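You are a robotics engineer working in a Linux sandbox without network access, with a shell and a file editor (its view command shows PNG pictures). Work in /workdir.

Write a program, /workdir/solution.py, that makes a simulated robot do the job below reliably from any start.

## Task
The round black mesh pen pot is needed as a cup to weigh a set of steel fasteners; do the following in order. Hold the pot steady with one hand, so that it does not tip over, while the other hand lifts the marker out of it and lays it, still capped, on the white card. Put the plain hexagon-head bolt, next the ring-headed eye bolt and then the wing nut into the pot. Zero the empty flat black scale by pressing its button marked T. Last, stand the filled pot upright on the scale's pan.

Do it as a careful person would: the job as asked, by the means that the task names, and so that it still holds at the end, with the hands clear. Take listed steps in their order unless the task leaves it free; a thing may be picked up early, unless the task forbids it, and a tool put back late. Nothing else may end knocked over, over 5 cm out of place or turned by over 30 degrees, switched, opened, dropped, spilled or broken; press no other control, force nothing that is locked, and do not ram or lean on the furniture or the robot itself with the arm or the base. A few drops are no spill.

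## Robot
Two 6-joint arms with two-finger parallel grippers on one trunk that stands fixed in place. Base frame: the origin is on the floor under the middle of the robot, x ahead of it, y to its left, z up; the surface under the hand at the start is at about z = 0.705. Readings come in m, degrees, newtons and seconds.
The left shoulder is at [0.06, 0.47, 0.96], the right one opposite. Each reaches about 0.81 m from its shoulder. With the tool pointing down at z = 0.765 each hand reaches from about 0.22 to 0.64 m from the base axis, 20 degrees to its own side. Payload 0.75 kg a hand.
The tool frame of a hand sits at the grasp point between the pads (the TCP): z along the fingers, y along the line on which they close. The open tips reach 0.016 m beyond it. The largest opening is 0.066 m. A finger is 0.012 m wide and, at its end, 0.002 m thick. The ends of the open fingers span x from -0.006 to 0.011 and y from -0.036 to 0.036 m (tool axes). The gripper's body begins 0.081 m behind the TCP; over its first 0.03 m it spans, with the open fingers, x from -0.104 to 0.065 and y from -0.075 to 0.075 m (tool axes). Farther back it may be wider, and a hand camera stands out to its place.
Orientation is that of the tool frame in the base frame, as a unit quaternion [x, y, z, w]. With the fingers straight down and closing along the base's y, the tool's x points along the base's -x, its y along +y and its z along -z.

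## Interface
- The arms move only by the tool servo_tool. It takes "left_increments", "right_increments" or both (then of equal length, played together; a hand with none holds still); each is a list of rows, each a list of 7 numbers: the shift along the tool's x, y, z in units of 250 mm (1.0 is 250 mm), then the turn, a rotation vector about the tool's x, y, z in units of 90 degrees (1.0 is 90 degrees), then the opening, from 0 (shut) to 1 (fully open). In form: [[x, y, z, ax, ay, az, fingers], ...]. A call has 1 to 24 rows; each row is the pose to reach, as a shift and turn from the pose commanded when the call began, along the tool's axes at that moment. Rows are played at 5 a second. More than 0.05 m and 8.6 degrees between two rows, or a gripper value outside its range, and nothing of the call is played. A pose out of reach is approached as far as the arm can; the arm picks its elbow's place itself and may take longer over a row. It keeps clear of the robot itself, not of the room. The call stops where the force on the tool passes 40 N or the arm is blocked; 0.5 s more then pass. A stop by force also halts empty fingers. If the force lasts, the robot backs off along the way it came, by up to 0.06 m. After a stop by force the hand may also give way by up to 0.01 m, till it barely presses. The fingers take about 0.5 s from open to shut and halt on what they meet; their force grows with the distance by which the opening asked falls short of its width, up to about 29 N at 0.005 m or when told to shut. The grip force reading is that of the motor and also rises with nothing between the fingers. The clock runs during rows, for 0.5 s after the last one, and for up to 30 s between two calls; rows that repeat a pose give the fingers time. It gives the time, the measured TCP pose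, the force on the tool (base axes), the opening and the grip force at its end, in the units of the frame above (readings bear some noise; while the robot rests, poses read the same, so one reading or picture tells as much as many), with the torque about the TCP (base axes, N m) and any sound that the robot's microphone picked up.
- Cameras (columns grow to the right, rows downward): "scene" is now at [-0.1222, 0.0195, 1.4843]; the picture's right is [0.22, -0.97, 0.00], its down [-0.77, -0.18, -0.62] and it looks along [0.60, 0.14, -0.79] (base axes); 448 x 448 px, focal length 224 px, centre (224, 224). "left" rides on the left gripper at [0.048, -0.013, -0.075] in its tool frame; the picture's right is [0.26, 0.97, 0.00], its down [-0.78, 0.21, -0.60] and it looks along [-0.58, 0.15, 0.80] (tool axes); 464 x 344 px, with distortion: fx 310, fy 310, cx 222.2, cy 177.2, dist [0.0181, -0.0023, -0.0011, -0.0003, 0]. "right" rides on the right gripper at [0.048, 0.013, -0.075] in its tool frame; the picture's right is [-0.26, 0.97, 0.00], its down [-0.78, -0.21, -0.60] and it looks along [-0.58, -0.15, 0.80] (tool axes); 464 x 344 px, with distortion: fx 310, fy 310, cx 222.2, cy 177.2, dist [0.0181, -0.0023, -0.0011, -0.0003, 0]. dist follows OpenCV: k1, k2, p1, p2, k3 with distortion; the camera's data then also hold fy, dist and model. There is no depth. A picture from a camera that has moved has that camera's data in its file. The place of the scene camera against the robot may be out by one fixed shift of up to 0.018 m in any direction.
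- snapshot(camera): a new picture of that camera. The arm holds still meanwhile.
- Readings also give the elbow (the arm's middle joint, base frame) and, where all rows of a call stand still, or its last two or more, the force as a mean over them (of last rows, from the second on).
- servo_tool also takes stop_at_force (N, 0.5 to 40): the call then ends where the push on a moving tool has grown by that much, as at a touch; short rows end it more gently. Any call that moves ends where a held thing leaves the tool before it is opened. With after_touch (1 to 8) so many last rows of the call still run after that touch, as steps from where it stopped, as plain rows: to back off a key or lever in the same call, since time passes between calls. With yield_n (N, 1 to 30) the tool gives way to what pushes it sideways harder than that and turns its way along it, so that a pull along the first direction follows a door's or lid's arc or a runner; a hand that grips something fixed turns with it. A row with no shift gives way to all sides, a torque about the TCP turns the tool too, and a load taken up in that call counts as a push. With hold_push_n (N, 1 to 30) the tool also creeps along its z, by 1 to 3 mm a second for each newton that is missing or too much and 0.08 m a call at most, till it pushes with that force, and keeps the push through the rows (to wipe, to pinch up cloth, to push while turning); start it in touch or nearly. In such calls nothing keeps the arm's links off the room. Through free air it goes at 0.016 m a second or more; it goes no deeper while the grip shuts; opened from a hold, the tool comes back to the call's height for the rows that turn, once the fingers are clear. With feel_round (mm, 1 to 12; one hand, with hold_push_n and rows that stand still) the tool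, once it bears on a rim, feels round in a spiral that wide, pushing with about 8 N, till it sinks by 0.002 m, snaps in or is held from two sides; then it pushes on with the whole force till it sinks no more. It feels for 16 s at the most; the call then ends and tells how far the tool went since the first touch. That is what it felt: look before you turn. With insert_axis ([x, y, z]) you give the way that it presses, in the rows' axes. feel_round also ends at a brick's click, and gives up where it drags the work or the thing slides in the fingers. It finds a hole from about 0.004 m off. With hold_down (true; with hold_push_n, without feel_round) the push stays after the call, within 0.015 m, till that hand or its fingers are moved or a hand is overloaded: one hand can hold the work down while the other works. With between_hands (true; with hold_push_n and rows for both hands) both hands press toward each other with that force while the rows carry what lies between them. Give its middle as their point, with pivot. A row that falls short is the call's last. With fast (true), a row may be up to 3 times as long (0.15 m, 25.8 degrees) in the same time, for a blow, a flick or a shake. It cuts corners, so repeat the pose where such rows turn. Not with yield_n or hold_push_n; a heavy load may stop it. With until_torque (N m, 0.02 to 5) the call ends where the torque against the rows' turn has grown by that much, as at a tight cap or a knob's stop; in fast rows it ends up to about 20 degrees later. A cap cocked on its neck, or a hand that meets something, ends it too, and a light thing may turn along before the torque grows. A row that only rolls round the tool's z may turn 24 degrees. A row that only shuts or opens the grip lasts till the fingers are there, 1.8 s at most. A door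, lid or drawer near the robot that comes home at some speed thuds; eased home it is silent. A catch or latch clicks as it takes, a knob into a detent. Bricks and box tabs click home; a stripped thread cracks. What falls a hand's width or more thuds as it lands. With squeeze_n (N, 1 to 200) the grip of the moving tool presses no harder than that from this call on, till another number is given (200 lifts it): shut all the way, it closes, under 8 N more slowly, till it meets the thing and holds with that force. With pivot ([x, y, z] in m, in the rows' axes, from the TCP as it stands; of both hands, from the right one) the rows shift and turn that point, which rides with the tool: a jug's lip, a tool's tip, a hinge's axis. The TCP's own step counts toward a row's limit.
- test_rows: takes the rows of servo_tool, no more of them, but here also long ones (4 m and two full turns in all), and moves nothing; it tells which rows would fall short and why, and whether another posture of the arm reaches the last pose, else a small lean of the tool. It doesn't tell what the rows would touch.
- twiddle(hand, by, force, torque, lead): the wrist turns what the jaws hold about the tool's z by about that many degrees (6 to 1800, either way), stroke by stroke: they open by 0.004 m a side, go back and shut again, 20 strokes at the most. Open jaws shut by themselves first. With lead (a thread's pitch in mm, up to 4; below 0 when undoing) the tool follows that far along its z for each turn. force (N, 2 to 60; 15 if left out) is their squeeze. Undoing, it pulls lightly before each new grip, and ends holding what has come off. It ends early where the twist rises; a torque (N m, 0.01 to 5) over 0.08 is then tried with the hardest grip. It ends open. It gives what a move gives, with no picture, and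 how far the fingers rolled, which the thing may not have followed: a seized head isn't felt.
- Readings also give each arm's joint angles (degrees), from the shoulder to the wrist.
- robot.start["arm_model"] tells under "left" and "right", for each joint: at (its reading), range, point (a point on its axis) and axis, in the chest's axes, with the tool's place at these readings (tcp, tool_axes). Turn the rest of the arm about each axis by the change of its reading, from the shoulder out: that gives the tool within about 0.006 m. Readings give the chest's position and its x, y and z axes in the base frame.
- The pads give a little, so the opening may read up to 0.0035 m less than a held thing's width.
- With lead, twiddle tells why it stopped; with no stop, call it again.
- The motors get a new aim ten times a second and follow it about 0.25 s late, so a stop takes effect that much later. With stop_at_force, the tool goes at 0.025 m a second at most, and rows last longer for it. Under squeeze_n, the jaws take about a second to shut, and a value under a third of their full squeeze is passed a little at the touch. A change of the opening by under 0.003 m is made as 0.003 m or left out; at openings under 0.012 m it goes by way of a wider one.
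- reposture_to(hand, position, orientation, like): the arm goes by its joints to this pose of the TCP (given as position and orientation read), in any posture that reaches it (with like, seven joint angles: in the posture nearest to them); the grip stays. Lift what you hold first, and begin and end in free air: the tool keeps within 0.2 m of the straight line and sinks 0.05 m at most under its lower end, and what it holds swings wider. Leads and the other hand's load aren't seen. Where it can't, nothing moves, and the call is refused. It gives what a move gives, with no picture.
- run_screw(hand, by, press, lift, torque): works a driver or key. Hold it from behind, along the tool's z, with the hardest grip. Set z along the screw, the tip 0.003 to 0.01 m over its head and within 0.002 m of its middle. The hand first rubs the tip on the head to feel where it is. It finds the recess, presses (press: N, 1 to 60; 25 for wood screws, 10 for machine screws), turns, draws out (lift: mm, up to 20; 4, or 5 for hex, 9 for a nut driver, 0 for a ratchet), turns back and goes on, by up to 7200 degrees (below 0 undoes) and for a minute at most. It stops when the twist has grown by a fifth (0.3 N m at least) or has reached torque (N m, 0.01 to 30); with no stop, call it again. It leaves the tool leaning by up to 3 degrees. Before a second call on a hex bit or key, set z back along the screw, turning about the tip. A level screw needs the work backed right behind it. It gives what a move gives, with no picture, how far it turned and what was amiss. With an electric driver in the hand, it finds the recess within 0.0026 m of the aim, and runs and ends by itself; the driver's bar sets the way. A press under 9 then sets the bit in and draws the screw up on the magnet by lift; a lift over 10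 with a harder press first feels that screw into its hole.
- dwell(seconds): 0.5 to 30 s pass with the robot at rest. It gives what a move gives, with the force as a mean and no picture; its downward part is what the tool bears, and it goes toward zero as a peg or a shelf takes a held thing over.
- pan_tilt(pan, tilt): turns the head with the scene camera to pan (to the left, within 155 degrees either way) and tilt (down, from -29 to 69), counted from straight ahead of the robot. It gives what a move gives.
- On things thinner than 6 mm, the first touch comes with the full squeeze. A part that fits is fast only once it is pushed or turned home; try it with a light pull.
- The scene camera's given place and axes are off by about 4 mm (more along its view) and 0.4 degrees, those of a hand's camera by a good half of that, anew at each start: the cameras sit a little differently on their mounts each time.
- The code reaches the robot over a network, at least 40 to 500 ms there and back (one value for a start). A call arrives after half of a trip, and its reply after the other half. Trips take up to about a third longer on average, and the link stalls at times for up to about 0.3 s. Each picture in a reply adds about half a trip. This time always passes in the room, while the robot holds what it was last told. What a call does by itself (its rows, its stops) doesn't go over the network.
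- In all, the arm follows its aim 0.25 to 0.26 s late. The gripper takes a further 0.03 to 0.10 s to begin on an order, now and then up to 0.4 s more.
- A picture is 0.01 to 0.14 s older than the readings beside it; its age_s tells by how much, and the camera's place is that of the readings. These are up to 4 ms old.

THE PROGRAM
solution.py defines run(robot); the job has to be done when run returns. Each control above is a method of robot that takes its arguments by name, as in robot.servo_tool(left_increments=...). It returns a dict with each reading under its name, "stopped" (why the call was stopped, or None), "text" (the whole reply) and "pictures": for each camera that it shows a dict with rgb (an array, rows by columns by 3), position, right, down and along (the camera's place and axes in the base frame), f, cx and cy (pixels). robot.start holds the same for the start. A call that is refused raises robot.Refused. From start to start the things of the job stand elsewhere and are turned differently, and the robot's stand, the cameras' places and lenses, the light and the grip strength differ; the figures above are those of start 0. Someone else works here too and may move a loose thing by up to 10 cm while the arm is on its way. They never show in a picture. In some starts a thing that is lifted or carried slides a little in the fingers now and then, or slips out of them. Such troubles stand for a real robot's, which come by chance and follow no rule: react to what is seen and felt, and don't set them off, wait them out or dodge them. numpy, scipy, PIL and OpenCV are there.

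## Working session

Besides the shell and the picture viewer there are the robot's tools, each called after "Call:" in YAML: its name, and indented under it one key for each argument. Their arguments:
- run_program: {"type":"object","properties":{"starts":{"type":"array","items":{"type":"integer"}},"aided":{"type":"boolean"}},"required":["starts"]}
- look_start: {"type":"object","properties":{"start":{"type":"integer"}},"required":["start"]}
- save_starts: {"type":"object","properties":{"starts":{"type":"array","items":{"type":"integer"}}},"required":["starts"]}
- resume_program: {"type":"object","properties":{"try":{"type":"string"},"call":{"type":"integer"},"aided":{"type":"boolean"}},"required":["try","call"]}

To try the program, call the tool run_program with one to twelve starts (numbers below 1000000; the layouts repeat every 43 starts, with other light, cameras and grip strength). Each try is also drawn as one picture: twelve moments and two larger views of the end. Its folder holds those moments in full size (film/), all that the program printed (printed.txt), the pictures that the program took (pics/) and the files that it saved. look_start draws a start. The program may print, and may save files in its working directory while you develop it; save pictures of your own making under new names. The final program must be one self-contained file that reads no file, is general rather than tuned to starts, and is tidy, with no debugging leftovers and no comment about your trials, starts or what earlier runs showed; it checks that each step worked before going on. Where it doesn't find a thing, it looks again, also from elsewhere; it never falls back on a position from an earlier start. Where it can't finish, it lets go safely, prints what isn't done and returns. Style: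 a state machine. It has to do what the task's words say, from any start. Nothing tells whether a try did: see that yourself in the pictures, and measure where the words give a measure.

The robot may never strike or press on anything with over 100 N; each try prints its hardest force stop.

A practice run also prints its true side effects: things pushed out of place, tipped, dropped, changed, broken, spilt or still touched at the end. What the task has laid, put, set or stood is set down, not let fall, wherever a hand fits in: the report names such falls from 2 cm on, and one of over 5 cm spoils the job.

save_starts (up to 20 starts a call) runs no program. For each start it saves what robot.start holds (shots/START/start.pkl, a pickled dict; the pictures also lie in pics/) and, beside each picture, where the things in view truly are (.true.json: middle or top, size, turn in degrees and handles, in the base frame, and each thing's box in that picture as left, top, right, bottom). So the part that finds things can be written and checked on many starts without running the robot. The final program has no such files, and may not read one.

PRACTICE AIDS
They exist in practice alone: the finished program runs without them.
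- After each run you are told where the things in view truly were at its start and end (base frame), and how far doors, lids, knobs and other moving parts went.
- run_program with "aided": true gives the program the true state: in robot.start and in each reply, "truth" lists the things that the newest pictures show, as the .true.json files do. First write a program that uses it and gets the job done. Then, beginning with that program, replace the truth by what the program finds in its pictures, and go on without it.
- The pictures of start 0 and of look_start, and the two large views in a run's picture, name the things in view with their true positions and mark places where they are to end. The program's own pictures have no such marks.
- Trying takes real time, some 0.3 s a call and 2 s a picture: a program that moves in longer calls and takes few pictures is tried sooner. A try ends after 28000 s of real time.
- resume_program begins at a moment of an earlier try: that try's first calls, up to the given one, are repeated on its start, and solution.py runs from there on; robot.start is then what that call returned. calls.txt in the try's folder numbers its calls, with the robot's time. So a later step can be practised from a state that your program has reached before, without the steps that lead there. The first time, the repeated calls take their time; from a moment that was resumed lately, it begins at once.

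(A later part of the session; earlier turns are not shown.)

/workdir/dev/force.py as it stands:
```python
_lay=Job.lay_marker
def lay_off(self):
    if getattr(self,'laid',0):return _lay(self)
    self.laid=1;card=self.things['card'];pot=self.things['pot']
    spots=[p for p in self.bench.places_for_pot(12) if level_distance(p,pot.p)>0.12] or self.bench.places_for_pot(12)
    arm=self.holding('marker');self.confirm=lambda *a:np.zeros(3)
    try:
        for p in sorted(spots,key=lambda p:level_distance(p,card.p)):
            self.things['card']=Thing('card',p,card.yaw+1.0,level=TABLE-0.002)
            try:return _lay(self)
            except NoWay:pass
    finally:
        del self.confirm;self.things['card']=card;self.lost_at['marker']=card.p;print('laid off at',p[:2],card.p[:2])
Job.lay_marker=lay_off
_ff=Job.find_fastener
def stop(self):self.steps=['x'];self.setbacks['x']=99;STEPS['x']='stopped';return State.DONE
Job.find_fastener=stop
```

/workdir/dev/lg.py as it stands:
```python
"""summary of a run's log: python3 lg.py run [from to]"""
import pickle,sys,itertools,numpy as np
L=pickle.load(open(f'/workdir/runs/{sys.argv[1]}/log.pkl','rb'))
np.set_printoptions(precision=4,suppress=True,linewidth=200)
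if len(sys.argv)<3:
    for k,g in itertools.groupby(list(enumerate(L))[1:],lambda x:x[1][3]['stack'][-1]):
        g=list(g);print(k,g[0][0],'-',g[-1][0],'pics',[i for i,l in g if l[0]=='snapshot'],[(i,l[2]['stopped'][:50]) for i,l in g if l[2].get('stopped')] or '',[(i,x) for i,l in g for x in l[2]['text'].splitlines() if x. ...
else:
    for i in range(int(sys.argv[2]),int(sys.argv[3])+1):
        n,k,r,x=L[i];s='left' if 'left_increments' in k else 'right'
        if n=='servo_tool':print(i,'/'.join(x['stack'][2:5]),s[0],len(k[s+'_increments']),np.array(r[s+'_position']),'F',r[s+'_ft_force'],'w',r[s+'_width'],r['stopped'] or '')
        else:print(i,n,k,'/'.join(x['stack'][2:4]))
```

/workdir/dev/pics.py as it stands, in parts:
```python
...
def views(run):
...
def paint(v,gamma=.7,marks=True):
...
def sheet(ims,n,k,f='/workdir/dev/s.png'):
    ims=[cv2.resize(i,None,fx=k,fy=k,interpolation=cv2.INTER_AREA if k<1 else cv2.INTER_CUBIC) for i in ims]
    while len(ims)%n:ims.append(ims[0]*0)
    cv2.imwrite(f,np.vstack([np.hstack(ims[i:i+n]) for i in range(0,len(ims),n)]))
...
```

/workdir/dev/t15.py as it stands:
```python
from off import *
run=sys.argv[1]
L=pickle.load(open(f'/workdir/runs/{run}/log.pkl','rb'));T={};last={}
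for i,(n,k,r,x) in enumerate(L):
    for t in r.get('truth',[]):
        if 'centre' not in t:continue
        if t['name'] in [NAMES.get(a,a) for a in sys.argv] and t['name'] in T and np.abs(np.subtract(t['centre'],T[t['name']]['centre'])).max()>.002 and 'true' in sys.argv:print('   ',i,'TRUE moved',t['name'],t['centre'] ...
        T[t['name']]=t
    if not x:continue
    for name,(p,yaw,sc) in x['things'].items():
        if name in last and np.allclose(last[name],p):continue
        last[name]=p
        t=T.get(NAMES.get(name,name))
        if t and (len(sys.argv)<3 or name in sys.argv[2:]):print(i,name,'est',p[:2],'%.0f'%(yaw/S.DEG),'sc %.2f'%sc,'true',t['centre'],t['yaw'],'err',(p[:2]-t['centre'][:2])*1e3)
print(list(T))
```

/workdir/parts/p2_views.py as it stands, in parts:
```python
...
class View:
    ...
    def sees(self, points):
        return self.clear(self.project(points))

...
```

Call:
run_program:
  starts: [25,31,33,41,24,37,16,35,36,38,34,22]
  aided: true

```text
start 25: the program ran to its end; ended at 623 s after 270 calls; force stops 0; side effects: none; picture: runs/015_start25/film.png
truly, at the start (base frame, m): pen pot middle [0.45, 0.05, 0.754], turned -90.0 degrees; marker middle [0.439, 0.05, 0.768], turned -180.0 degrees; test card middle [0.223, 0.089, 0.706], turned -66.0 degrees; eye bolt middle [0.401, -0.064, 0.709], turned 128.0 degrees; wing nut middle [0.688, 0.188, 0.715], turned -41.0 degrees; parts scale pan top [0.438, 0.28, 0.723], turned -90.0 degrees; marker cap middle [0.419, 0.05, 0.816], turned -180.0 degrees; scanner power key middle [0.498, -0.211, 0.775], slid to -0.0 (shut 0.0, open 0.002); parts scale middle [0.42, 0.28, 0.714], turned -90.0 degrees; scanner scan key middle [0.538, -0.211, 0.775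], slid to -0.0 (shut 0.0, open 0.002); battery latch middle [0.705, -0.206, 0.811], turned to 0.0 degrees (shut 0.0, open 90.0); red scanner panel middle [0.62, -0.251, 0.755], turned -90.0 degrees
truly, at the end (base frame, m): pen pot middle [0.435, 0.279, 0.772], turned -92.0 degrees; test card middle [0.226, 0.088, 0.706], turned -67.0 degrees; bolt middle [0.438, 0.28, 0.736], turned -2.0 degrees; eye bolt middle [0.435, 0.28, 0.753], turned -66.0 degrees; wing nut middle [0.409, 0.29, 0.744], turned 72.0 degrees; parts scale tare button middle [0.334, 0.225, 0.724], slid to -0.0 (shut 0.0, open 0.002); parts scale pan top [0.438, 0.28, 0.723], turned -90.0 degrees; parts scale middle [0.42, 0.28, 0.714], turned -90.0 degrees; scanner power key middle [0.498, -0.211, 0.775], slid to -0.0 (shut 0.0, open 0.002); lens shutter middle [0.607, -0.376, 0.742], slid to 0.0 (shut 0.0, open 0.034)
truly, parts that move: scanner power key slides from 0 (shut) to 2 (open) mm: -0 at the start, -0 to -0 on the way, -0 at the end; scanner scan key slides from 0 (shut) to 2 (open) mm: -0 at the start, -0 to -0 on the way, -0 at the end; battery latch turns from 0 (shut) to 90 (open) degrees: 0 at the start, 0 to 0 on the way, 0 at the end; parts scale tare button slides from 0 (shut) to 2 (open) mm: -0 at the start, -0 to 2 on the way, -0 at the end; laptop space key slides from 0 (shut) to 2 (open) mm: -0 at the start, -0 to -0 on the way, -0 at the end; laptop lid turns from 0 (shut) to 110 (open) degrees: 110.2 at the start, 110.2 to 110.2 on the way, 110.2 at the end; laptop escape key slides from 0 (shut) to 2 (open) mm: -0 at the start, -0 to -0 on the way, -0 at the end; laptop power key slides from 0 (shut) to 2 (open) mm: -0 at the start, -0 to -0 on the way, -0 at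 the end
The job is done.
calls 271 pics 57 cpu 61 moves 0

start 31: the program ran to its end; ended at 508 s after 222 calls; force stops 0; side effects: none; picture: runs/015_start31/film.png
truly, at the start (base frame, m): pen pot middle [0.5, 0.1, 0.754], turned -90.0 degrees; test card middle [0.328, 0.176, 0.706], turned 12.0 degrees; bolt middle [0.44, 0.0, 0.714], turned 157.0 degrees; eye bolt middle [0.366, -0.105, 0.709], turned -35.0 degrees; wing nut middle [0.55, 0.203, 0.715], turned -167.0 degrees; parts scale pan top [0.488, 0.33, 0.723], turned -90.0 degrees; scanner power key middle [0.548, -0.161, 0.775], slid to -0.0 (shut 0.0, open 0.002); scanner scan key middle [0.588, -0.161, 0.775], slid to -0.0 (shut 0.0, open 0.002); parts scale middle [0.47, 0.33, 0.714], turned -90.0 degrees
truly, at the end (base frame, m): pen pot middle [0.489, 0.33, 0.772], turned -82.0 degrees; marker middle [0.333, 0.181, 0.716], turned -48.0 degrees; test card middle [0.331, 0.174, 0.706], turned 11.0 degrees; bolt middle [0.493, 0.326, 0.734], turned -1.0 degrees; eye bolt middle [0.486, 0.336, 0.76], turned 93.0 degrees; wing nut middle [0.499, 0.303, 0.737], turned 19.0 degrees; parts scale tare button middle [0.384, 0.275, 0.724], slid to -0.0 (shut 0.0, open 0.002); parts scale pan top [0.488, 0.33, 0.723], turned -90.0 degrees; parts scale middle [0.47, 0.33, 0.714], turned -90.0 degrees; marker cap middle [0.294, 0.147, 0.717], turned -48.0 degrees
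truly, parts that move: scanner power key slides from 0 (shut) to 2 (open) mm: -0 at the start, -0 to -0 on the way, -0 at the end; scanner scan key slides from 0 (shut) to 2 (open) mm: -0 at the start, -0 to -0 on the way, -0 at the end; parts scale tare button slides from 0 (shut) to 2 (open) mm: -0 at the start, -0 to 2 on the way, -0 at the end; laptop space key slides from 0 (shut) to 2 (open) mm: -0 at the start, -0 to -0 on the way, -0 at the end; laptop lid turns from 0 (shut) to 110 (open) degrees: 110.2 at the start, 110.2 to 110.2 on the way, 110.2 at the end; battery latch turns from 0 (shut) to 90 (open) degrees: 0 at the start, 0 to 0 on the way, 0 at the end; laptop enter key slides from 0 (shut) to 2 (open) mm: -0 at the start, -0 to -0 on the way, -0 at the end; laptop power key slides from 0 (shut) to 2 (open) mm: -0 at the start, -0 to -0 on the way, -0 at the end
The job is done.
calls 223 pics 45 cpu 41 moves 0

start 33: the program ran to its end; ended at 1081 s after 440 calls; force stops 0; side effects: none; picture: runs/015_start33/film.png
truly, at the start (base frame, m): pen pot middle [0.45, 0.05, 0.754], turned -90.0 degrees; marker middle [0.439, 0.05, 0.768], turned -180.0 degrees; test card middle [0.255, 0.103, 0.706], turned -123.0 degrees; eye bolt middle [0.484, -0.049, 0.709], turned 62.0 degrees; wing nut middle [0.593, 0.126, 0.715], turned -79.0 degrees; parts scale pan top [0.438, 0.28, 0.723], turned -90.0 degrees; marker cap middle [0.419, 0.05, 0.816], turned -180.0 degrees; scanner power key middle [0.498, -0.211, 0.775], slid to -0.0 (shut 0.0, open 0.002); parts scale middle [0.42, 0.28, 0.714], turned -90.0 degrees; scanner scan key middle [0.538, -0.211, 0.775], slid to -0.0 (shut 0.0, open 0.002); battery latch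 middle [0.705, -0.206, 0.811], turned to 0.0 degrees (shut 0.0, open 90.0); red scanner panel middle [0.62, -0.251, 0.755], turned -90.0 degrees
truly, at the end (base frame, m): pen pot middle [0.449, 0.051, 0.754], turned -92.0 degrees; marker middle [0.25, 0.096, 0.716], turned -34.0 degrees; test card middle [0.255, 0.104, 0.706], turned -123.0 degrees; eye bolt middle [0.484, -0.049, 0.709], turned 62.0 degrees; parts scale tare button middle [0.334, 0.225, 0.724], slid to -0.0 (shut 0.0, open 0.002); parts scale pan top [0.438, 0.28, 0.723], turned -90.0 degrees; parts scale middle [0.42, 0.28, 0.714], turned -90.0 degrees; scanner power key middle [0.498, -0.211, 0.775], slid to -0.0 (shut 0.0, open 0.002); lens shutter middle [0.607, -0.376, 0.742], slid to 0.0 (shut 0.0, open 0.034); marker cap middle [0.277, 0.139, 0.716], turned -34.0 degrees
truly, parts that move: scanner power key slides from 0 (shut) to 2 (open) mm: -0 at the start, -0 to -0 on the way, -0 at the end; scanner scan key slides from 0 (shut) to 2 (open) mm: -0 at the start, -0 to -0 on the way, -0 at the end; battery latch turns from 0 (shut) to 90 (open) degrees: 0 at the start, 0 to 0 on the way, 0 at the end; parts scale tare button slides from 0 (shut) to 2 (open) mm: -0 at the start, -0 to -0 on the way, -0 at the end; laptop space key slides from 0 (shut) to 2 (open) mm: -0 at the start, -0 to -0 on the way, -0 at the end; laptop enter key slides from 0 (shut) to 2 (open) mm: -0 at the start, -0 to -0 on the way, -0 at the end; laptop lid turns from 0 (shut) to 110 (open) degrees: 110.2 at the start, 110.2 to 110.2 on the way, 110.2 at the end; laptop power key slides from 0 (shut) to 2 (open) mm: -0 at the start, -0 to -0 on the way, -0 at the end
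PICK_FASTENER: the bolt is not seen in its place
FIND_FASTENER: the bolt cannot be found
FIND_FASTENER: the bolt cannot be found
FIND_FASTENER: the bolt cannot be found
FIND_FASTENER: the bolt cannot be found
FIND_FASTENER: the bolt cannot be found
FIND_FASTENER: the bolt cannot be found
FIND_FASTENER: the bolt cannot be found
FIND_FASTENER: the bolt cannot be found
Not done: the bolt is not in the pot; the eye bolt is not in the pot; the wing nut is not in the pot; the scale is not zeroed; the pot is not on the scale
calls 441 pics 168 cpu 124 moves 0

start 41: the program ran to its end; ended at 499 s after 225 calls; force stops 1, the hardest at 40 N; side effects: none; picture: runs/015_start41/film.png
truly, at the start (base frame, m): pen pot middle [0.45, 0.05, 0.754], turned -90.0 degrees; marker middle [0.439, 0.05, 0.768], turned -180.0 degrees; test card middle [0.315, 0.084, 0.706], turned 173.0 degrees; bolt middle [0.261, -0.032, 0.714], turned -40.0 degrees; eye bolt middle [0.378, -0.057, 0.709], turned -60.0 degrees; parts scale pan top [0.438, 0.28, 0.723], turned -90.0 degrees; marker cap middle [0.419, 0.05, 0.816], turned -180.0 degrees; scanner power key middle [0.498, -0.211, 0.775], slid to -0.0 (shut 0.0, open 0.002); scanner scan key middle [0.538, -0.211, 0.775], slid to -0.0 (shut 0.0, open 0.002); parts scale middle [0.42, 0.28, 0.714], turned -90.0 degrees; red scanner panel middle [0.62, -0.251, 0.755], turned -90.0 degrees; battery latch middle [0.705, -0.206, 0.811], turned to 0.0 degrees (shut 0.0, open 90.0)
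truly, at the end (base frame, m): pen pot middle [0.435, 0.279, 0.772], turned -95.0 degrees; marker middle [0.321, 0.09, 0.716], turned -51.0 degrees; test card middle [0.315, 0.085, 0.706], turned 171.0 degrees; bolt middle [0.44, 0.282, 0.735], turned 10.0 degrees; eye bolt middle [0.435, 0.279, 0.753], turned 85.0 degrees; wing nut middle [0.429, 0.256, 0.748], turned 161.0 degrees; parts scale tare button middle [0.334, 0.225, 0.724], slid to -0.0 (shut 0.0, open 0.002); parts scale pan top [0.438, 0.28, 0.723], turned -90.0 degrees; parts scale middle [0.42, 0.28, 0.714], turned -90.0 degrees; scanner power key middle [0.498, -0.211, 0.775], slid to -0.0 (shut 0.0, open 0.002); scanner scan key middle [0.538, -0.211, 0.775], slid to -0.0 (shut 0.0, open 0.002); lens shutter middle [0.607, -0.376, 0.742], slid to 0.0 (shut 0.0, open 0.034)
truly, parts that move: scanner power key slides from 0 (shut) to 2 (open) mm: -0 at the start, -0 to -0 on the way, -0 at the end; scanner scan key slides from 0 (shut) to 2 (open) mm: -0 at the start, -0 to -0 on the way, -0 at the end; battery latch turns from 0 (shut) to 90 (open) degrees: 0 at the start, 0 to 0 on the way, 0 at the end; parts scale tare button slides from 0 (shut) to 2 (open) mm: -0 at the start, -0 to 2 on the way, -0 at the end; laptop space key slides from 0 (shut) to 2 (open) mm: -0 at the start, -0 to -0 on the way, -0 at the end; laptop escape key slides from 0 (shut) to 2 (open) mm: -0 at the start, -0 to -0 on the way, -0 at the end; laptop lid turns from 0 (shut) to 110 (open) degrees: 110.2 at the start, 110.2 to 110.2 on the way, 110.2 at the end; laptop enter key slides from 0 (shut) to 2 (open) mm: -0 at the start, -0 to -0 on the way, -0 at the end
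TAKE_MARKER: the right arm has stopped: stopped in row 8 (right hand): the force on the tool passed its limit at 40 N (the readings are from after the stop); the commanded pose is now the measured one
The job is done.
calls 226 pics 43 cpu 42 moves 0

start 24: the program ran to its end; ended at 569 s after 263 calls; force stops 0; side effects: none; picture: runs/015_start24/film.png
truly, at the start (base frame, m): pen pot middle [0.5, -0.1, 0.754], turned -90.0 degrees; test card middle [0.26, 0.009, 0.706], turned -114.0 degrees; eye bolt middle [0.39, -0.368, 0.709], turned -154.0 degrees; wing nut middle [0.655, -0.178, 0.715], turned 109.0 degrees; parts scale tare button middle [0.384, 0.075, 0.724], slid to -0.0 (shut 0.0, open 0.002); parts scale pan top [0.488, 0.13, 0.723], turned -90.0 degrees; marker cap middle [0.469, -0.1, 0.816], turned -180.0 degrees; parts scale middle [0.47, 0.13, 0.714], turned -90.0 degrees; scanner power key middle [0.548, -0.361, 0.775], slid to -0.0 (shut 0.0, open 0.002); scanner scan key middle [0.588, -0.361, 0.775], slid to -0.0 (shut 0.0, open 0.002)
truly, at the end (base frame, m): pen pot middle [0.486, 0.121, 0.772], turned -89.0 degrees; marker middle [0.256, 0.006, 0.716], turned -25.0 degrees; test card middle [0.261, 0.008, 0.706], turned -113.0 degrees; bolt middle [0.497, 0.122, 0.734], turned 69.0 degrees; eye bolt middle [0.485, 0.123, 0.753], turned -2.0 degrees; wing nut middle [0.467, 0.101, 0.737], turned 140.0 degrees; parts scale tare button middle [0.384, 0.075, 0.724], slid to -0.0 (shut 0.0, open 0.002); parts scale pan top [0.488, 0.13, 0.723], turned -90.0 degrees
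truly, parts that move: parts scale tare button slides from 0 (shut) to 2 (open) mm: -0 at the start, -0 to 2 on the way, -0 at the end; scanner power key slides from 0 (shut) to 2 (open) mm: -0 at the start, -0 to -0 on the way, -0 at the end; scanner scan key slides from 0 (shut) to 2 (open) mm: -0 at the start, -0 to -0 on the way, -0 at the end; laptop space key slides from 0 (shut) to 2 (open) mm: -0 at the start, -0 to -0 on the way, -0 at the end; laptop enter key slides from 0 (shut) to 2 (open) mm: -0 at the start, -0 to -0 on the way, -0 at the end; laptop lid turns from 0 (shut) to 110 (open) degrees: 110.2 at the start, 110.2 to 110.2 on the way, 110.2 at the end; laptop power key slides from 0 (shut) to 2 (open) mm: -0 at the start, -0 to -0 on the way, -0 at the end
PICK_FASTENER: the right hand did not get hold of the wing nut
The job is done.
calls 264 pics 55 cpu 56 moves 0

start 37: the program ran to its end; ended at 504 s after 226 calls; force stops 0; side effects: none; picture: runs/015_start37/film.png
truly, at the start (base frame, m): pen pot middle [0.4, 0.05, 0.754], turned -90.0 degrees; marker middle [0.389, 0.05, 0.768], turned -180.0 degrees; test card middle [0.276, 0.058, 0.706], turned -123.0 degrees; eye bolt middle [0.338, -0.148, 0.709], turned -72.0 degrees; wing nut middle [0.456, 0.131, 0.715], turned 48.0 degrees; parts scale pan top [0.388, 0.28, 0.723], turned -90.0 degrees; marker cap middle [0.369, 0.05, 0.816], turned -180.0 degrees; scanner power key middle [0.448, -0.211, 0.775], slid to -0.0 (shut 0.0, open 0.002); scanner scan key middle [0.488, -0.211, 0.775], slid to -0.0 (shut 0.0, open 0.002); battery latch middle [0.655, -0.206, 0.811], turned to 0.0 degrees (shut 0.0, open 90.0); red scanner panel middle [0.57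, -0.251, 0.755], turned -90.0 degrees; parts scale middle [0.37, 0.28, 0.714], turned -90.0 degrees; battery pack middle [0.675, -0.206, 0.789], turned -90.0 degrees
truly, at the end (base frame, m): pen pot middle [0.386, 0.277, 0.772], turned -87.0 degrees; marker middle [0.27, 0.052, 0.716], turned -34.0 degrees; test card middle [0.273, 0.057, 0.706], turned -123.0 degrees; bolt middle [0.393, 0.281, 0.734], turned 95.0 degrees; eye bolt middle [0.383, 0.285, 0.755], turned 18.0 degrees; wing nut middle [0.372, 0.26, 0.734], turned -168.0 degrees; parts scale tare button middle [0.284, 0.225, 0.724], slid to -0.0 (shut 0.0, open 0.002); parts scale pan top [0.388, 0.28, 0.723], turned -90.0 degrees; parts scale middle [0.37, 0.28, 0.714], turned -90.0 degrees; scanner power key middle [0.448, -0.211, 0.775], slid to -0.0 (shut 0.0, open 0.002); scanner scan key middle [0.488, -0.211, 0.775], slid to -0.0 (shut 0.0, open 0.002); lens shutter middle [0.557, -0.376, 0.742], slid to 0.0 (shut 0.0, open 0.034); red scanner panel middle [0.57, -0.251, 0.755], turned -90.0 degrees
truly, parts that move: scanner power key slides from 0 (shut) to 2 (open) mm: -0 at the start, -0 to -0 on the way, -0 at the end; scanner scan key slides from 0 (shut) to 2 (open) mm: -0 at the start, -0 to -0 on the way, -0 at the end; battery latch turns from 0 (shut) to 90 (open) degrees: 0 at the start, 0 to 0 on the way, 0 at the end; parts scale tare button slides from 0 (shut) to 2 (open) mm: -0 at the start, -0 to 2 on the way, -0 at the end; laptop space key slides from 0 (shut) to 2 (open) mm: -0 at the start, -0 to -0 on the way, -0 at the end; laptop lid turns from 0 (shut) to 110 (open) degrees: 110.2 at the start, 110.2 to 110.2 on the way, 110.2 at the end; laptop enter key slides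 from 0 (shut) to 2 (open) mm: -0 at the start, -0 to -0 on the way, -0 at the end; laptop power key slides from 0 (shut) to 2 (open) mm: -0 at the start, -0 to -0 on the way, -0 at the end
INSERT_FASTENER: the pot is not seen in its place
The job is done.
calls 227 pics 47 cpu 46 moves 0

start 16: the program ran to its end; ended at 563 s after 257 calls; force stops 0; side effects: none; picture: runs/015_start16/film.png
truly, at the start (base frame, m): pen pot middle [0.45, -0.05, 0.754], turned -90.0 degrees; marker middle [0.439, -0.05, 0.768], turned -180.0 degrees; test card middle [0.253, -0.034, 0.706], turned -46.0 degrees; bolt middle [0.3, -0.19, 0.714], turned 135.0 degrees; eye bolt middle [0.4, -0.228, 0.709], turned 49.0 degrees; parts scale tare button middle [0.334, 0.125, 0.724], slid to -0.0 (shut 0.0, open 0.002); parts scale pan top [0.438, 0.18, 0.723], turned -90.0 degrees; marker cap middle [0.419, -0.05, 0.816], turned -180.0 degrees; parts scale middle [0.42, 0.18, 0.714], turned -90.0 degrees; scanner power key middle [0.498, -0.311, 0.775], slid to -0.0 (shut 0.0, open 0.002); scanner scan key middle [0.538, -0.311, 0.775], slid to -0.0 (shut 0.0, open 0.002); red scanner panel middle [0.62, -0.351, 0.755], turned -90.0 degrees; battery latch middle [0.705, -0.306, 0.811], turned to 0.0 degrees (shut 0.0, open 90.0)
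truly, at the end (base frame, m): pen pot middle [0.442, 0.176, 0.772], turned -88.0 degrees; marker middle [0.252, -0.033, 0.716], turned 46.0 degrees; test card middle [0.255, -0.034, 0.706], turned -45.0 degrees; bolt middle [0.442, 0.175, 0.733], turned 8.0 degrees; eye bolt middle [0.445, 0.181, 0.754], turned -39.0 degrees; wing nut middle [0.442, 0.201, 0.741], turned 167.0 degrees; parts scale tare button middle [0.334, 0.125, 0.724], slid to -0.0 (shut 0.0, open 0.002); parts scale pan top [0.438, 0.18, 0.723], turned -90.0 degrees; lens shutter middle [0.607, -0.476, 0.742], slid to 0.0 (shut 0.0, open 0.034); parts scale middle [0.42, 0.18, 0.714], turned -90.0 degrees; red scanner panel middle [0.62, -0.351, 0.755], turned -90.0 degrees
truly, parts that move: parts scale tare button slides from 0 (shut) to 2 (open) mm: -0 at the start, -0 to 2 on the way, -0 at the end; scanner power key slides from 0 (shut) to 2 (open) mm: -0 at the start, -0 to -0 on the way, -0 at the end; scanner scan key slides from 0 (shut) to 2 (open) mm: -0 at the start, -0 to -0 on the way, -0 at the end; battery latch turns from 0 (shut) to 90 (open) degrees: 0 at the start, 0 to 0 on the way, 0 at the end; laptop space key slides from 0 (shut) to 2 (open) mm: -0 at the start, -0 to -0 on the way, -0 at the end; laptop power key slides from 0 (shut) to 2 (open) mm: -0 at the start, -0 to -0 on the way, -0 at the end; lens shutter slides from 0 (shut) to 34 (open) mm: 0 at the start, 0 to 0 on the way, 0 at the end
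INSERT_FASTENER: the pot is not seen in its place
INSERT_FASTENER: the pot is not seen in its place
PICK_FASTENER: the wing nut is not seen in its place
The job is done.
calls 258 pics 54 cpu 51 moves 0

start 35: the program ran to its end; ended at 542 s after 260 calls; force stops 0; side effects: none; picture: runs/015_start35/film.png
truly, at the start (base frame, m): pen pot middle [0.495, 0.071, 0.754], turned -45.0 degrees; marker middle [0.487, 0.063, 0.768], turned -135.0 degrees; test card middle [0.252, -0.018, 0.706], turned 49.0 degrees; bolt middle [0.429, -0.074, 0.714], turned -174.0 degrees; eye bolt middle [0.524, -0.128, 0.709], turned 27.0 degrees; wing nut middle [0.513, 0.278, 0.715], turned -169.0 degrees; parts scale pan top [0.324, 0.225, 0.723], turned -45.0 degrees; marker cap middle [0.473, 0.049, 0.816], turned -135.0 degrees; parts scale middle [0.311, 0.212, 0.714], turned -45.0 degrees; scanner power key middle [0.713, -0.08, 0.775], slid to -0.0 (shut 0.0, open 0.002); laptop enter key middle [0.483, 0.496, 0.738], slid to -0.0 (shut 0.0, open 0.002); scanner scan key middle [0.742, -0.052, 0.775], slid to -0.0 (shut 0.0, open 0.002)
truly, at the end (base frame, m): pen pot middle [0.325, 0.224, 0.772], turned -44.0 degrees; marker middle [0.252, -0.021, 0.716], turned -70.0 degrees; test card middle [0.253, -0.017, 0.706], turned 48.0 degrees; bolt middle [0.328, 0.217, 0.732], turned -130.0 degrees; eye bolt middle [0.324, 0.227, 0.753], turned 10.0 degrees; wing nut middle [0.302, 0.218, 0.754], turned 77.0 degrees; parts scale tare button middle [0.289, 0.112, 0.724], slid to -0.0 (shut 0.0, open 0.002); parts scale pan top [0.324, 0.225, 0.723], turned -45.0 degrees; laptop space key middle [0.355, 0.561, 0.738], slid to -0.0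 (shut 0.0, open 0.002); laptop middle [0.386, 0.553, 0.725], turned -42.0 degrees; laptop lid middle [0.533, 0.671, 0.872], turned to 110.2 degrees (shut 0.0, open 110.0); parts scale middle [0.311, 0.212, 0.714], turned -45.0 degrees
truly, parts that move: scanner power key slides from 0 (shut) to 2 (open) mm: -0 at the start, -0 to -0 on the way, -0 at the end; laptop enter key slides from 0 (shut) to 2 (open) mm: -0 at the start, -0 to -0 on the way, -0 at the end; scanner scan key slides from 0 (shut) to 2 (open) mm: -0 at the start, -0 to -0 on the way, -0 at the end; laptop space key slides from 0 (shut) to 2 (open) mm: -0 at the start, -0 to -0 on the way, -0 at the end; laptop lid turns from 0 (shut) to 110 (open) degrees: 110.2 at the start, 110.2 to 110.2 on the way, 110.2 at the end; parts scale tare button slides from 0 (shut) to 2 (open) mm: -0 at the start, -0 to 1.8 on the way, -0 at the end; battery latch turns from 0 (shut) to 90 (open) degrees: 0 at the start, 0 to 0 on the way, 0 at the end; laptop power key slides from 0 (shut) to 2 (open) mm: -0 at the start, -0 to -0 on the way, -0 at the end
INSERT_FASTENER: the pot is not seen in its place
The job is done.
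calls 261 pics 54 cpu 46 moves 0

start 36: the program ran to its end; ended at 534 s after 255 calls; force stops 0; side effects: none; picture: runs/015_start36/film.png
truly, at the start (base frame, m): pen pot middle [0.495, 0.071, 0.754], turned -45.0 degrees; marker middle [0.487, 0.063, 0.768], turned -135.0 degrees; test card middle [0.291, -0.056, 0.706], turned 40.0 degrees; bolt middle [0.441, -0.193, 0.714], turned 89.0 degrees; eye bolt middle [0.596, -0.139, 0.709], turned 91.0 degrees; wing nut middle [0.552, 0.164, 0.715], turned -177.0 degrees; parts scale pan top [0.324, 0.225, 0.723], turned -45.0 degrees; parts scale middle [0.311, 0.212, 0.714], turned -45.0 degrees
truly, at the end (base frame, m): pen pot middle [0.325, 0.225, 0.772], turned -36.0 degrees; marker middle [0.28, -0.041, 0.716], turned 161.0 degrees; test card middle [0.296, -0.056, 0.706], turned 40.0 degrees; bolt middle [0.327, 0.234, 0.736], turned 129.0 degrees; eye bolt middle [0.328, 0.222, 0.755], turned -143.0 degrees; wing nut middle [0.302, 0.225, 0.732], turned -89.0 degrees; parts scale tare button middle [0.289, 0.112, 0.724], slid to -0.0 (shut 0.0, open 0.002); parts scale pan top [0.324, 0.225, 0.723], turned -45.0 degrees; laptop space key middle [0.355, 0.561, 0.738], slid to -0.0 (shut 0.0, open 0.002); laptop middle [0.386, 0.553, 0.725], turned -42.0 degrees; laptop lid middle [0.533, 0.671, 0.872], turned to 110.2 degrees (shut 0.0, open 110.0); parts scale middle [0.311, 0.212, 0.714], turned -45.0 degrees
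truly, parts that move: laptop space key slides from 0 (shut) to 2 (open) mm: -0 at the start, -0 to -0 on the way, -0 at the end; laptop lid turns from 0 (shut) to 110 (open) degrees: 110.2 at the start, 110.2 to 110.2 on the way, 110.2 at the end; laptop power key slides from 0 (shut) to 2 (open) mm: -0 at the start, -0 to -0 on the way, -0 at the end; parts scale tare button slides from 0 (shut) to 2 (open) mm: -0 at the start, -0 to 1.6 on the way, -0 at the end; scanner power key slides from 0 (shut) to 2 (open) mm: -0 at the start, -0 to -0 on the way, -0 at the end; scanner scan key slides from 0 (shut) to 2 (open) mm: -0 at the start, -0 to -0 on the way, -0 at the end; battery latch turns from 0 (shut) to 90 (open) degrees: 0 at the start, 0 to 0 on the way, 0 at the end; laptop enter key slides from 0 (shut) to 2 (open) mm: -0 at the start, -0 to -0 on the way, -0 at the end
PICK_FASTENER: the left hand did not get hold of the wing nut
The job is done.
calls 256 pics 47 cpu 43 moves 0

start 38: the program ran to its end; ended at 535 s after 236 calls; force stops 0; side effects: none; picture: runs/015_start38/film.png
truly, at the start (base frame, m): pen pot middle [0.45, 0.0, 0.754], turned -90.0 degrees; marker middle [0.439, 0.0, 0.768], turned -180.0 degrees; test card middle [0.287, 0.035, 0.706], turned 152.0 degrees; bolt middle [0.349, -0.179, 0.714], turned 74.0 degrees; eye bolt middle [0.443, -0.132, 0.709], turned -18.0 degrees; wing nut middle [0.532, 0.058, 0.715], turned 166.0 degrees; parts scale tare button middle [0.334, 0.175, 0.724], slid to -0.0 (shut 0.0, open 0.002); parts scale pan top [0.438, 0.23, 0.723], turned -90.0 degrees; marker cap middle [0.419, 0.0, 0.816], turned -180.0 degrees; parts scale middle [0.42, 0.23, 0.714],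 turned -90.0 degrees; scanner power key middle [0.498, -0.261, 0.775], slid to -0.0 (shut 0.0, open 0.002); scanner scan key middle [0.538, -0.261, 0.775], slid to -0.0 (shut 0.0, open 0.002)
truly, at the end (base frame, m): pen pot middle [0.436, 0.227, 0.772], turned -90.0 degrees; marker middle [0.293, 0.048, 0.716], turned 32.0 degrees; test card middle [0.288, 0.037, 0.706], turned 151.0 degrees; bolt middle [0.437, 0.229, 0.736], turned 76.0 degrees; eye bolt middle [0.435, 0.227, 0.754], turned -16.0 degrees; wing nut middle [0.414, 0.232, 0.744], turned 58.0 degrees; parts scale tare button middle [0.334, 0.175, 0.724], slid to -0.0 (shut 0.0, open 0.002); parts scale pan top [0.438, 0.23, 0.723], turned -90.0 degrees; parts scale middle [0.42, 0.23, 0.714], turned -90.0 degrees; lens shutter middle [0.607, -0.426, 0.742], slid to 0.0 (shut 0.0, open 0.034)
truly, parts that move: parts scale tare button slides from 0 (shut) to 2 (open) mm: -0 at the start, -0 to 1.8 on the way, -0 at the end; scanner power key slides from 0 (shut) to 2 (open) mm: -0 at the start, -0 to -0 on the way, -0 at the end; scanner scan key slides from 0 (shut) to 2 (open) mm: -0 at the start, -0 to -0 on the way, -0 at the end; laptop space key slides from 0 (shut) to 2 (open) mm: -0 at the start, -0 to -0 on the way, -0 at the end; laptop lid turns from 0 (shut) to 110 (open) degrees: 110.2 at the start, 110.2 to 110.2 on the way, 110.2 at the end; laptop enter key slides from 0 (shut) to 2 (open) mm: -0 at the start, -0 to -0 on the way, -0 at the end; battery latch turns from 0 (shut) to 90 (open) degrees: 0 at the start, 0 to 0 on the way, 0 at the end; laptop power key slides from 0 (shut) to 2 (open) mm: -0 at the start, -0 to -0 on the way, -0 at the end
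INSERT_FASTENER: the pot is not seen in its place
The job is done.
calls 237 pics 48 cpu 41 moves 0

start 34: the program ran to its end; ended at 639 s after 269 calls; force stops 0; side effects: none; picture: runs/015_start34/film.png
truly, at the start (base frame, m): pen pot middle [0.4, 0.0, 0.754], turned -90.0 degrees; marker middle [0.389, 0.0, 0.768], turned -180.0 degrees; test card middle [0.249, 0.018, 0.706], turned 74.0 degrees; bolt middle [0.343, -0.145, 0.714], turned 49.0 degrees; eye bolt middle [0.449, -0.115, 0.709], turned -154.0 degrees; wing nut middle [0.62, 0.089, 0.715], turned 165.0 degrees; parts scale pan top [0.388, 0.23, 0.723], turned -90.0 degrees; marker cap middle [0.369, 0.0, 0.816], turned -180.0 degrees; scanner scan key middle [0.488, -0.261, 0.775], slid to -0.0 (shut 0.0, open 0.002); parts scale middle [0.37, 0.23, 0.714], turned -90.0 degrees; battery latch middle [0.655, -0.256, 0.811], turned to 0.0 degrees (shut 0.0, open 90.0); red scanner panel middle [0.57, -0.301, 0.755], turned -90.0 degrees; battery pack middle [0.675, -0.256, 0.789], turned -90.0 degrees
truly, at the end (base frame, m): pen pot middle [0.384, 0.229, 0.772], turned -94.0 degrees; marker middle [0.248, 0.015, 0.716], turned -16.0 degrees; test card middle [0.252, 0.016, 0.706], turned 74.0 degrees; bolt middle [0.392, 0.234, 0.736], turned 90.0 degrees; eye bolt middle [0.383, 0.229, 0.753], turned -5.0 degrees; wing nut middle [0.369, 0.207, 0.737], turned -31.0 degrees; parts scale tare button middle [0.284, 0.175, 0.724], slid to -0.0 (shut 0.0, open 0.002); parts scale pan top [0.388, 0.23, 0.723], turned -90.0 degrees; scanner power key middle [0.448, -0.261, 0.775], slid to -0.0 (shut 0.0, open 0.002); scanner scan key middle [0.488, -0.261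, 0.775], slid to -0.0 (shut 0.0, open 0.002); lens shutter middle [0.557, -0.426, 0.742], slid to 0.0 (shut 0.0, open 0.034); parts scale middle [0.37, 0.23, 0.714], turned -90.0 degrees; red scanner panel middle [0.57, -0.301, 0.755], turned -90.0 degrees
truly, parts that move: scanner scan key slides from 0 (shut) to 2 (open) mm: -0 at the start, -0 to -0 on the way, -0 at the end; battery latch turns from 0 (shut) to 90 (open) degrees: 0 at the start, 0 to 0 on the way, 0 at the end; laptop space key slides from 0 (shut) to 2 (open) mm: -0 at the start, -0 to -0 on the way, -0 at the end; parts scale tare button slides from 0 (shut) to 2 (open) mm: -0 at the start, -0 to 2 on the way, -0 at the end; laptop enter key slides from 0 (shut) to 2 (open) mm: -0 at the start, -0 to -0 on the way, -0 at the end; laptop lid turns from 0 (shut) to 110 (open) degrees: 110.2 at the start, 110.2 to 110.2 on the way, 110.2 at the end; scanner power key slides from 0 (shut) to 2 (open) mm: -0 at the start, -0 to -0 on the way, -0 at the end; laptop power key slides from 0 (shut) to 2 (open) mm: -0 at the start, -0 to -0 on the way, -0 at the end
TAKE_MARKER: the left hand has no way to take the marker beside the other hand
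TAKE_MARKER: the left hand has no way to take the marker beside the other hand
TAKE_MARKER: the left hand has no way to take the marker beside the other hand
The job is done.
calls 270 pics 64 cpu 54 moves 0

start 22: the program ran to its end; ended at 477 s after 228 calls; force stops 0; side effects: none; picture: runs/015_start22/film.png
truly, at the start (base frame, m): pen pot middle [0.45, 0.05, 0.754], turned -90.0 degrees; marker middle [0.439, 0.05, 0.768], turned -180.0 degrees; test card middle [0.3, 0.06, 0.706], turned -39.0 degrees; bolt middle [0.405, -0.053, 0.714], turned -98.0 degrees; eye bolt middle [0.338, -0.211, 0.709], turned 124.0 degrees; parts scale pan top [0.438, 0.28, 0.723], turned -90.0 degrees; marker cap middle [0.419, 0.05, 0.816], turned -180.0 degrees; parts scale middle [0.42, 0.28, 0.714], turned -90.0 degrees; scanner power key middle [0.498, -0.211, 0.775], slid to -0.0 (shut 0.0, open 0.002); scanner scan key middle [0.538, -0.211, 0.775], slid to -0.0 (shut 0.0, open 0.002); battery latch middle [0.705, -0.206, 0.811], turned to 0.0 degrees (shut 0.0, open 90.0); laptop enter key middle [0.742, 0.36, 0.738], slid to -0.0 (shut 0.0, open 0.002); red scanner panel middle [0.62, -0.251, 0.755], turned -90.0 degrees; laptop space key middle [0.698, 0.495, 0.738], slid to -0.0 (shut 0.0, open 0.002); laptop middle [0.714, 0.468, 0.725], turned -87.0 degrees
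truly, at the end (base frame, m): pen pot middle [0.436, 0.281, 0.772], turned -95.0 degrees; marker middle [0.303, 0.071, 0.716], turned 35.0 degrees; test card middle [0.293, 0.057, 0.706], turned -40.0 degrees; bolt middle [0.433, 0.278, 0.736], turned 46.0 degrees; eye bolt middle [0.435, 0.288, 0.761], turned 127.0 degrees; wing nut middle [0.441, 0.255, 0.738], turned -146.0 degrees; parts scale tare button middle [0.334, 0.225, 0.724], slid to -0.0 (shut 0.0, open 0.002); parts scale pan top [0.438, 0.28, 0.723], turned -90.0 degrees; parts scale middle [0.42, 0.28, 0.714], turned -90.0 degrees; scanner power key middle [0.498, -0.211, 0.775], slid to -0.0 (shut 0.0, open 0.002); scanner scan key middle [0.538, -0.211, 0.775], slid to -0.0 (shut 0.0, open 0.002); lens shutter middle [0.607, -0.376, 0.742], slid to 0.0 (shut 0.0, open 0.034)
truly, parts that move: scanner power key slides from 0 (shut) to 2 (open) mm: -0 at the start, -0 to -0 on the way, -0 at the end; scanner scan key slides from 0 (shut) to 2 (open) mm: -0 at the start, -0 to -0 on the way, -0 at the end; battery latch turns from 0 (shut) to 90 (open) degrees: 0 at the start, 0 to 0 on the way, 0 at the end; laptop enter key slides from 0 (shut) to 2 (open) mm: -0 at the start, -0 to -0 on the way, -0 at the end; laptop space key slides from 0 (shut) to 2 (open) mm: -0 at the start, -0 to -0 on the way, -0 at the end; parts scale tare button slides from 0 (shut) to 2 (open) mm: -0 at the start, -0 to 1.7 on the way, -0 at the end; laptop lid turns from 0 (shut) to 110 (open) degrees: 110.2 at the start, 110.2 to 110.2 on the way, 110.2 at the end; laptop power key slides from 0 (shut) to 2 (open) mm: -0 at the start, -0 to -0 on the way, -0 at the end
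The job is done.
calls 229 pics 46 cpu 41 moves 0
```

```bash
cd /workdir/dev; python3 t15.py 015_start33 bolt true | head; python3 lg.py 015_start33 | cut -c1-250 | sed -n 6,12p; python3 - <<'E'
from pics import *
V=views('015_start33');t=None;ims=[]
for i,v in V.items():
    if i>85 and v.camera.name!='scene':
        t=np.array(v.T['bolt']['centre'])
        if v.sees(t) and len(ims)<12:ims.append(paint(v));print(i,end=' ')
sheet(ims,4,.7)
E
```

```text
42 bolt est [ 0.245 -0.019] 6 sc 0.84 true [0.247, -0.024, 0.714] 7.0 err [-2.  5.]
91 bolt est [ 0.245 -0.024] 8 sc 0.88 true [0.247, -0.024, 0.714] 7.0 err [-2.  0.]
    92 TRUE moved bolt [0.2, 0.003, 0.714] 10.0
['pen pot', 'marker', 'test card', 'eye bolt', 'wing nut', 'marker cap', 'scanner power key', 'parts scale', 'scanner scan key', 'battery latch', 'red scanner panel', 'parts scale tare button', 'laptop space key', 'laptop', 'laptop enter key', 'laptop lid', 'bolt', 'battery pack', 'laptop power key', 'battery charger']
let_go_of_pot 82 - 84 pics []  
find_fastener 85 - 90 pics [87, 90]  
pick_fastener 91 - 93 pics [93]  
carefully 94 - 94 pics []  
find_fastener 95 - 439 pics [96, 99, 101, 104, 107, 109, 111, 113, 115, 117, 119, 123, 126, 128, 130, 132, 135, 138, 140, 142, 144, 147, 149, 151, 154, 157, 159, 161, 163, 165, 167, 169, 171, 173, 175, 180, 184, 186, 189, 191, 193, 195, 197, 199, 201
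leave 440 - 440 pics []  
87 90 96 99 101 113 115 117 123 126 140 142 
```

View /workdir/dev/s.png

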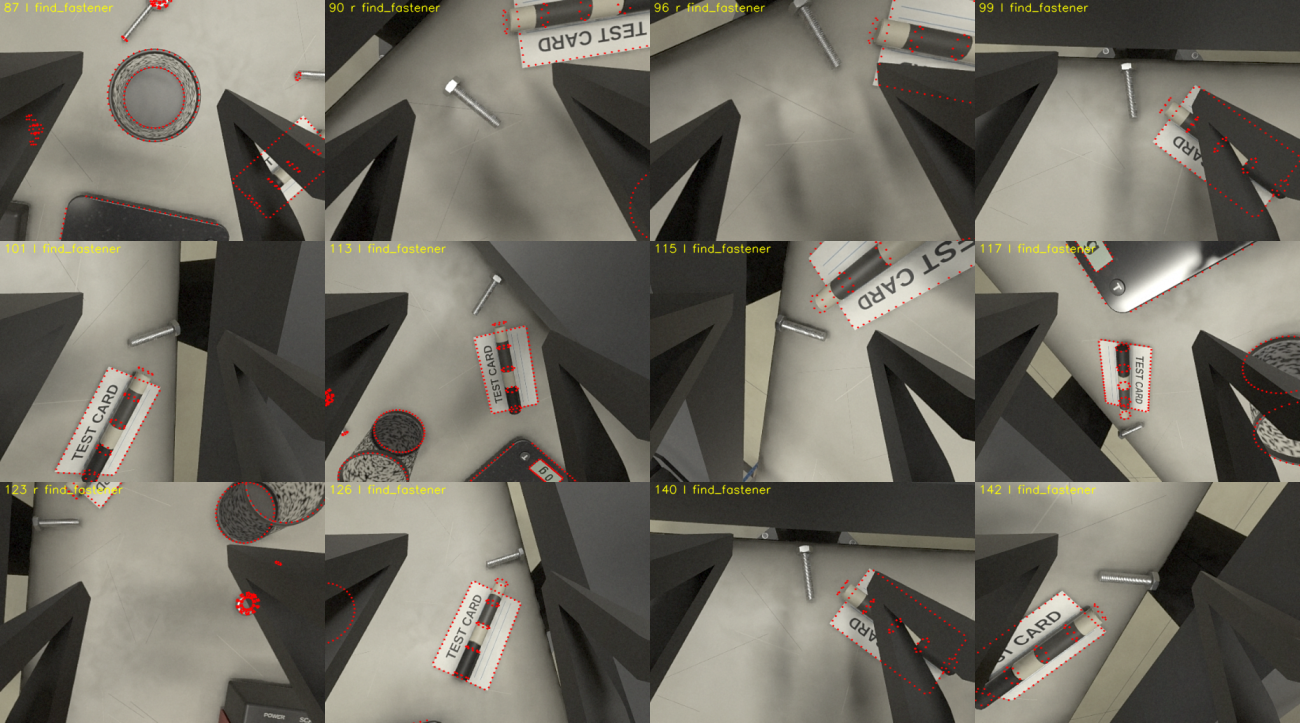

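```bash
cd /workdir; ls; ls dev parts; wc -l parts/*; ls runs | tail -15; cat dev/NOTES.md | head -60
```

```text
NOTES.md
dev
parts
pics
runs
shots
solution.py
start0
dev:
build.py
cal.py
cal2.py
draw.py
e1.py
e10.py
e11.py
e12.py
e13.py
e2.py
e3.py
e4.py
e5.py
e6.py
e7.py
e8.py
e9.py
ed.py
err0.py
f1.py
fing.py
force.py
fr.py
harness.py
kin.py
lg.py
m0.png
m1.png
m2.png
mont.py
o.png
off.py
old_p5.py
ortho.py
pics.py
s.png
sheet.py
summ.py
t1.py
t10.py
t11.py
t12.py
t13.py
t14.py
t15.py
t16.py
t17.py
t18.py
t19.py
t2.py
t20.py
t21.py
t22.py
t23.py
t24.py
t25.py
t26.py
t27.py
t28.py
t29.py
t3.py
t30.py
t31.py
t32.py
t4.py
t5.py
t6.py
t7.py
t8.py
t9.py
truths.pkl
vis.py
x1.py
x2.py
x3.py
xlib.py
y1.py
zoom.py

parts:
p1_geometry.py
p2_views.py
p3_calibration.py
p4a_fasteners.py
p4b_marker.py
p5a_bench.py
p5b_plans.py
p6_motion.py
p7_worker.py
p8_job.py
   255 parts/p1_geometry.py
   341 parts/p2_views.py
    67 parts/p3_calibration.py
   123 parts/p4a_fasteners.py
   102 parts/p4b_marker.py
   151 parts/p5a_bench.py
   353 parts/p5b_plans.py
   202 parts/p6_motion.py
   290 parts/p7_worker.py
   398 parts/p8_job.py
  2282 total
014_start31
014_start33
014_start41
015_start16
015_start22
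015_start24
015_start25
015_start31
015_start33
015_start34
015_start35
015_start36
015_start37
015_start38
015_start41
```

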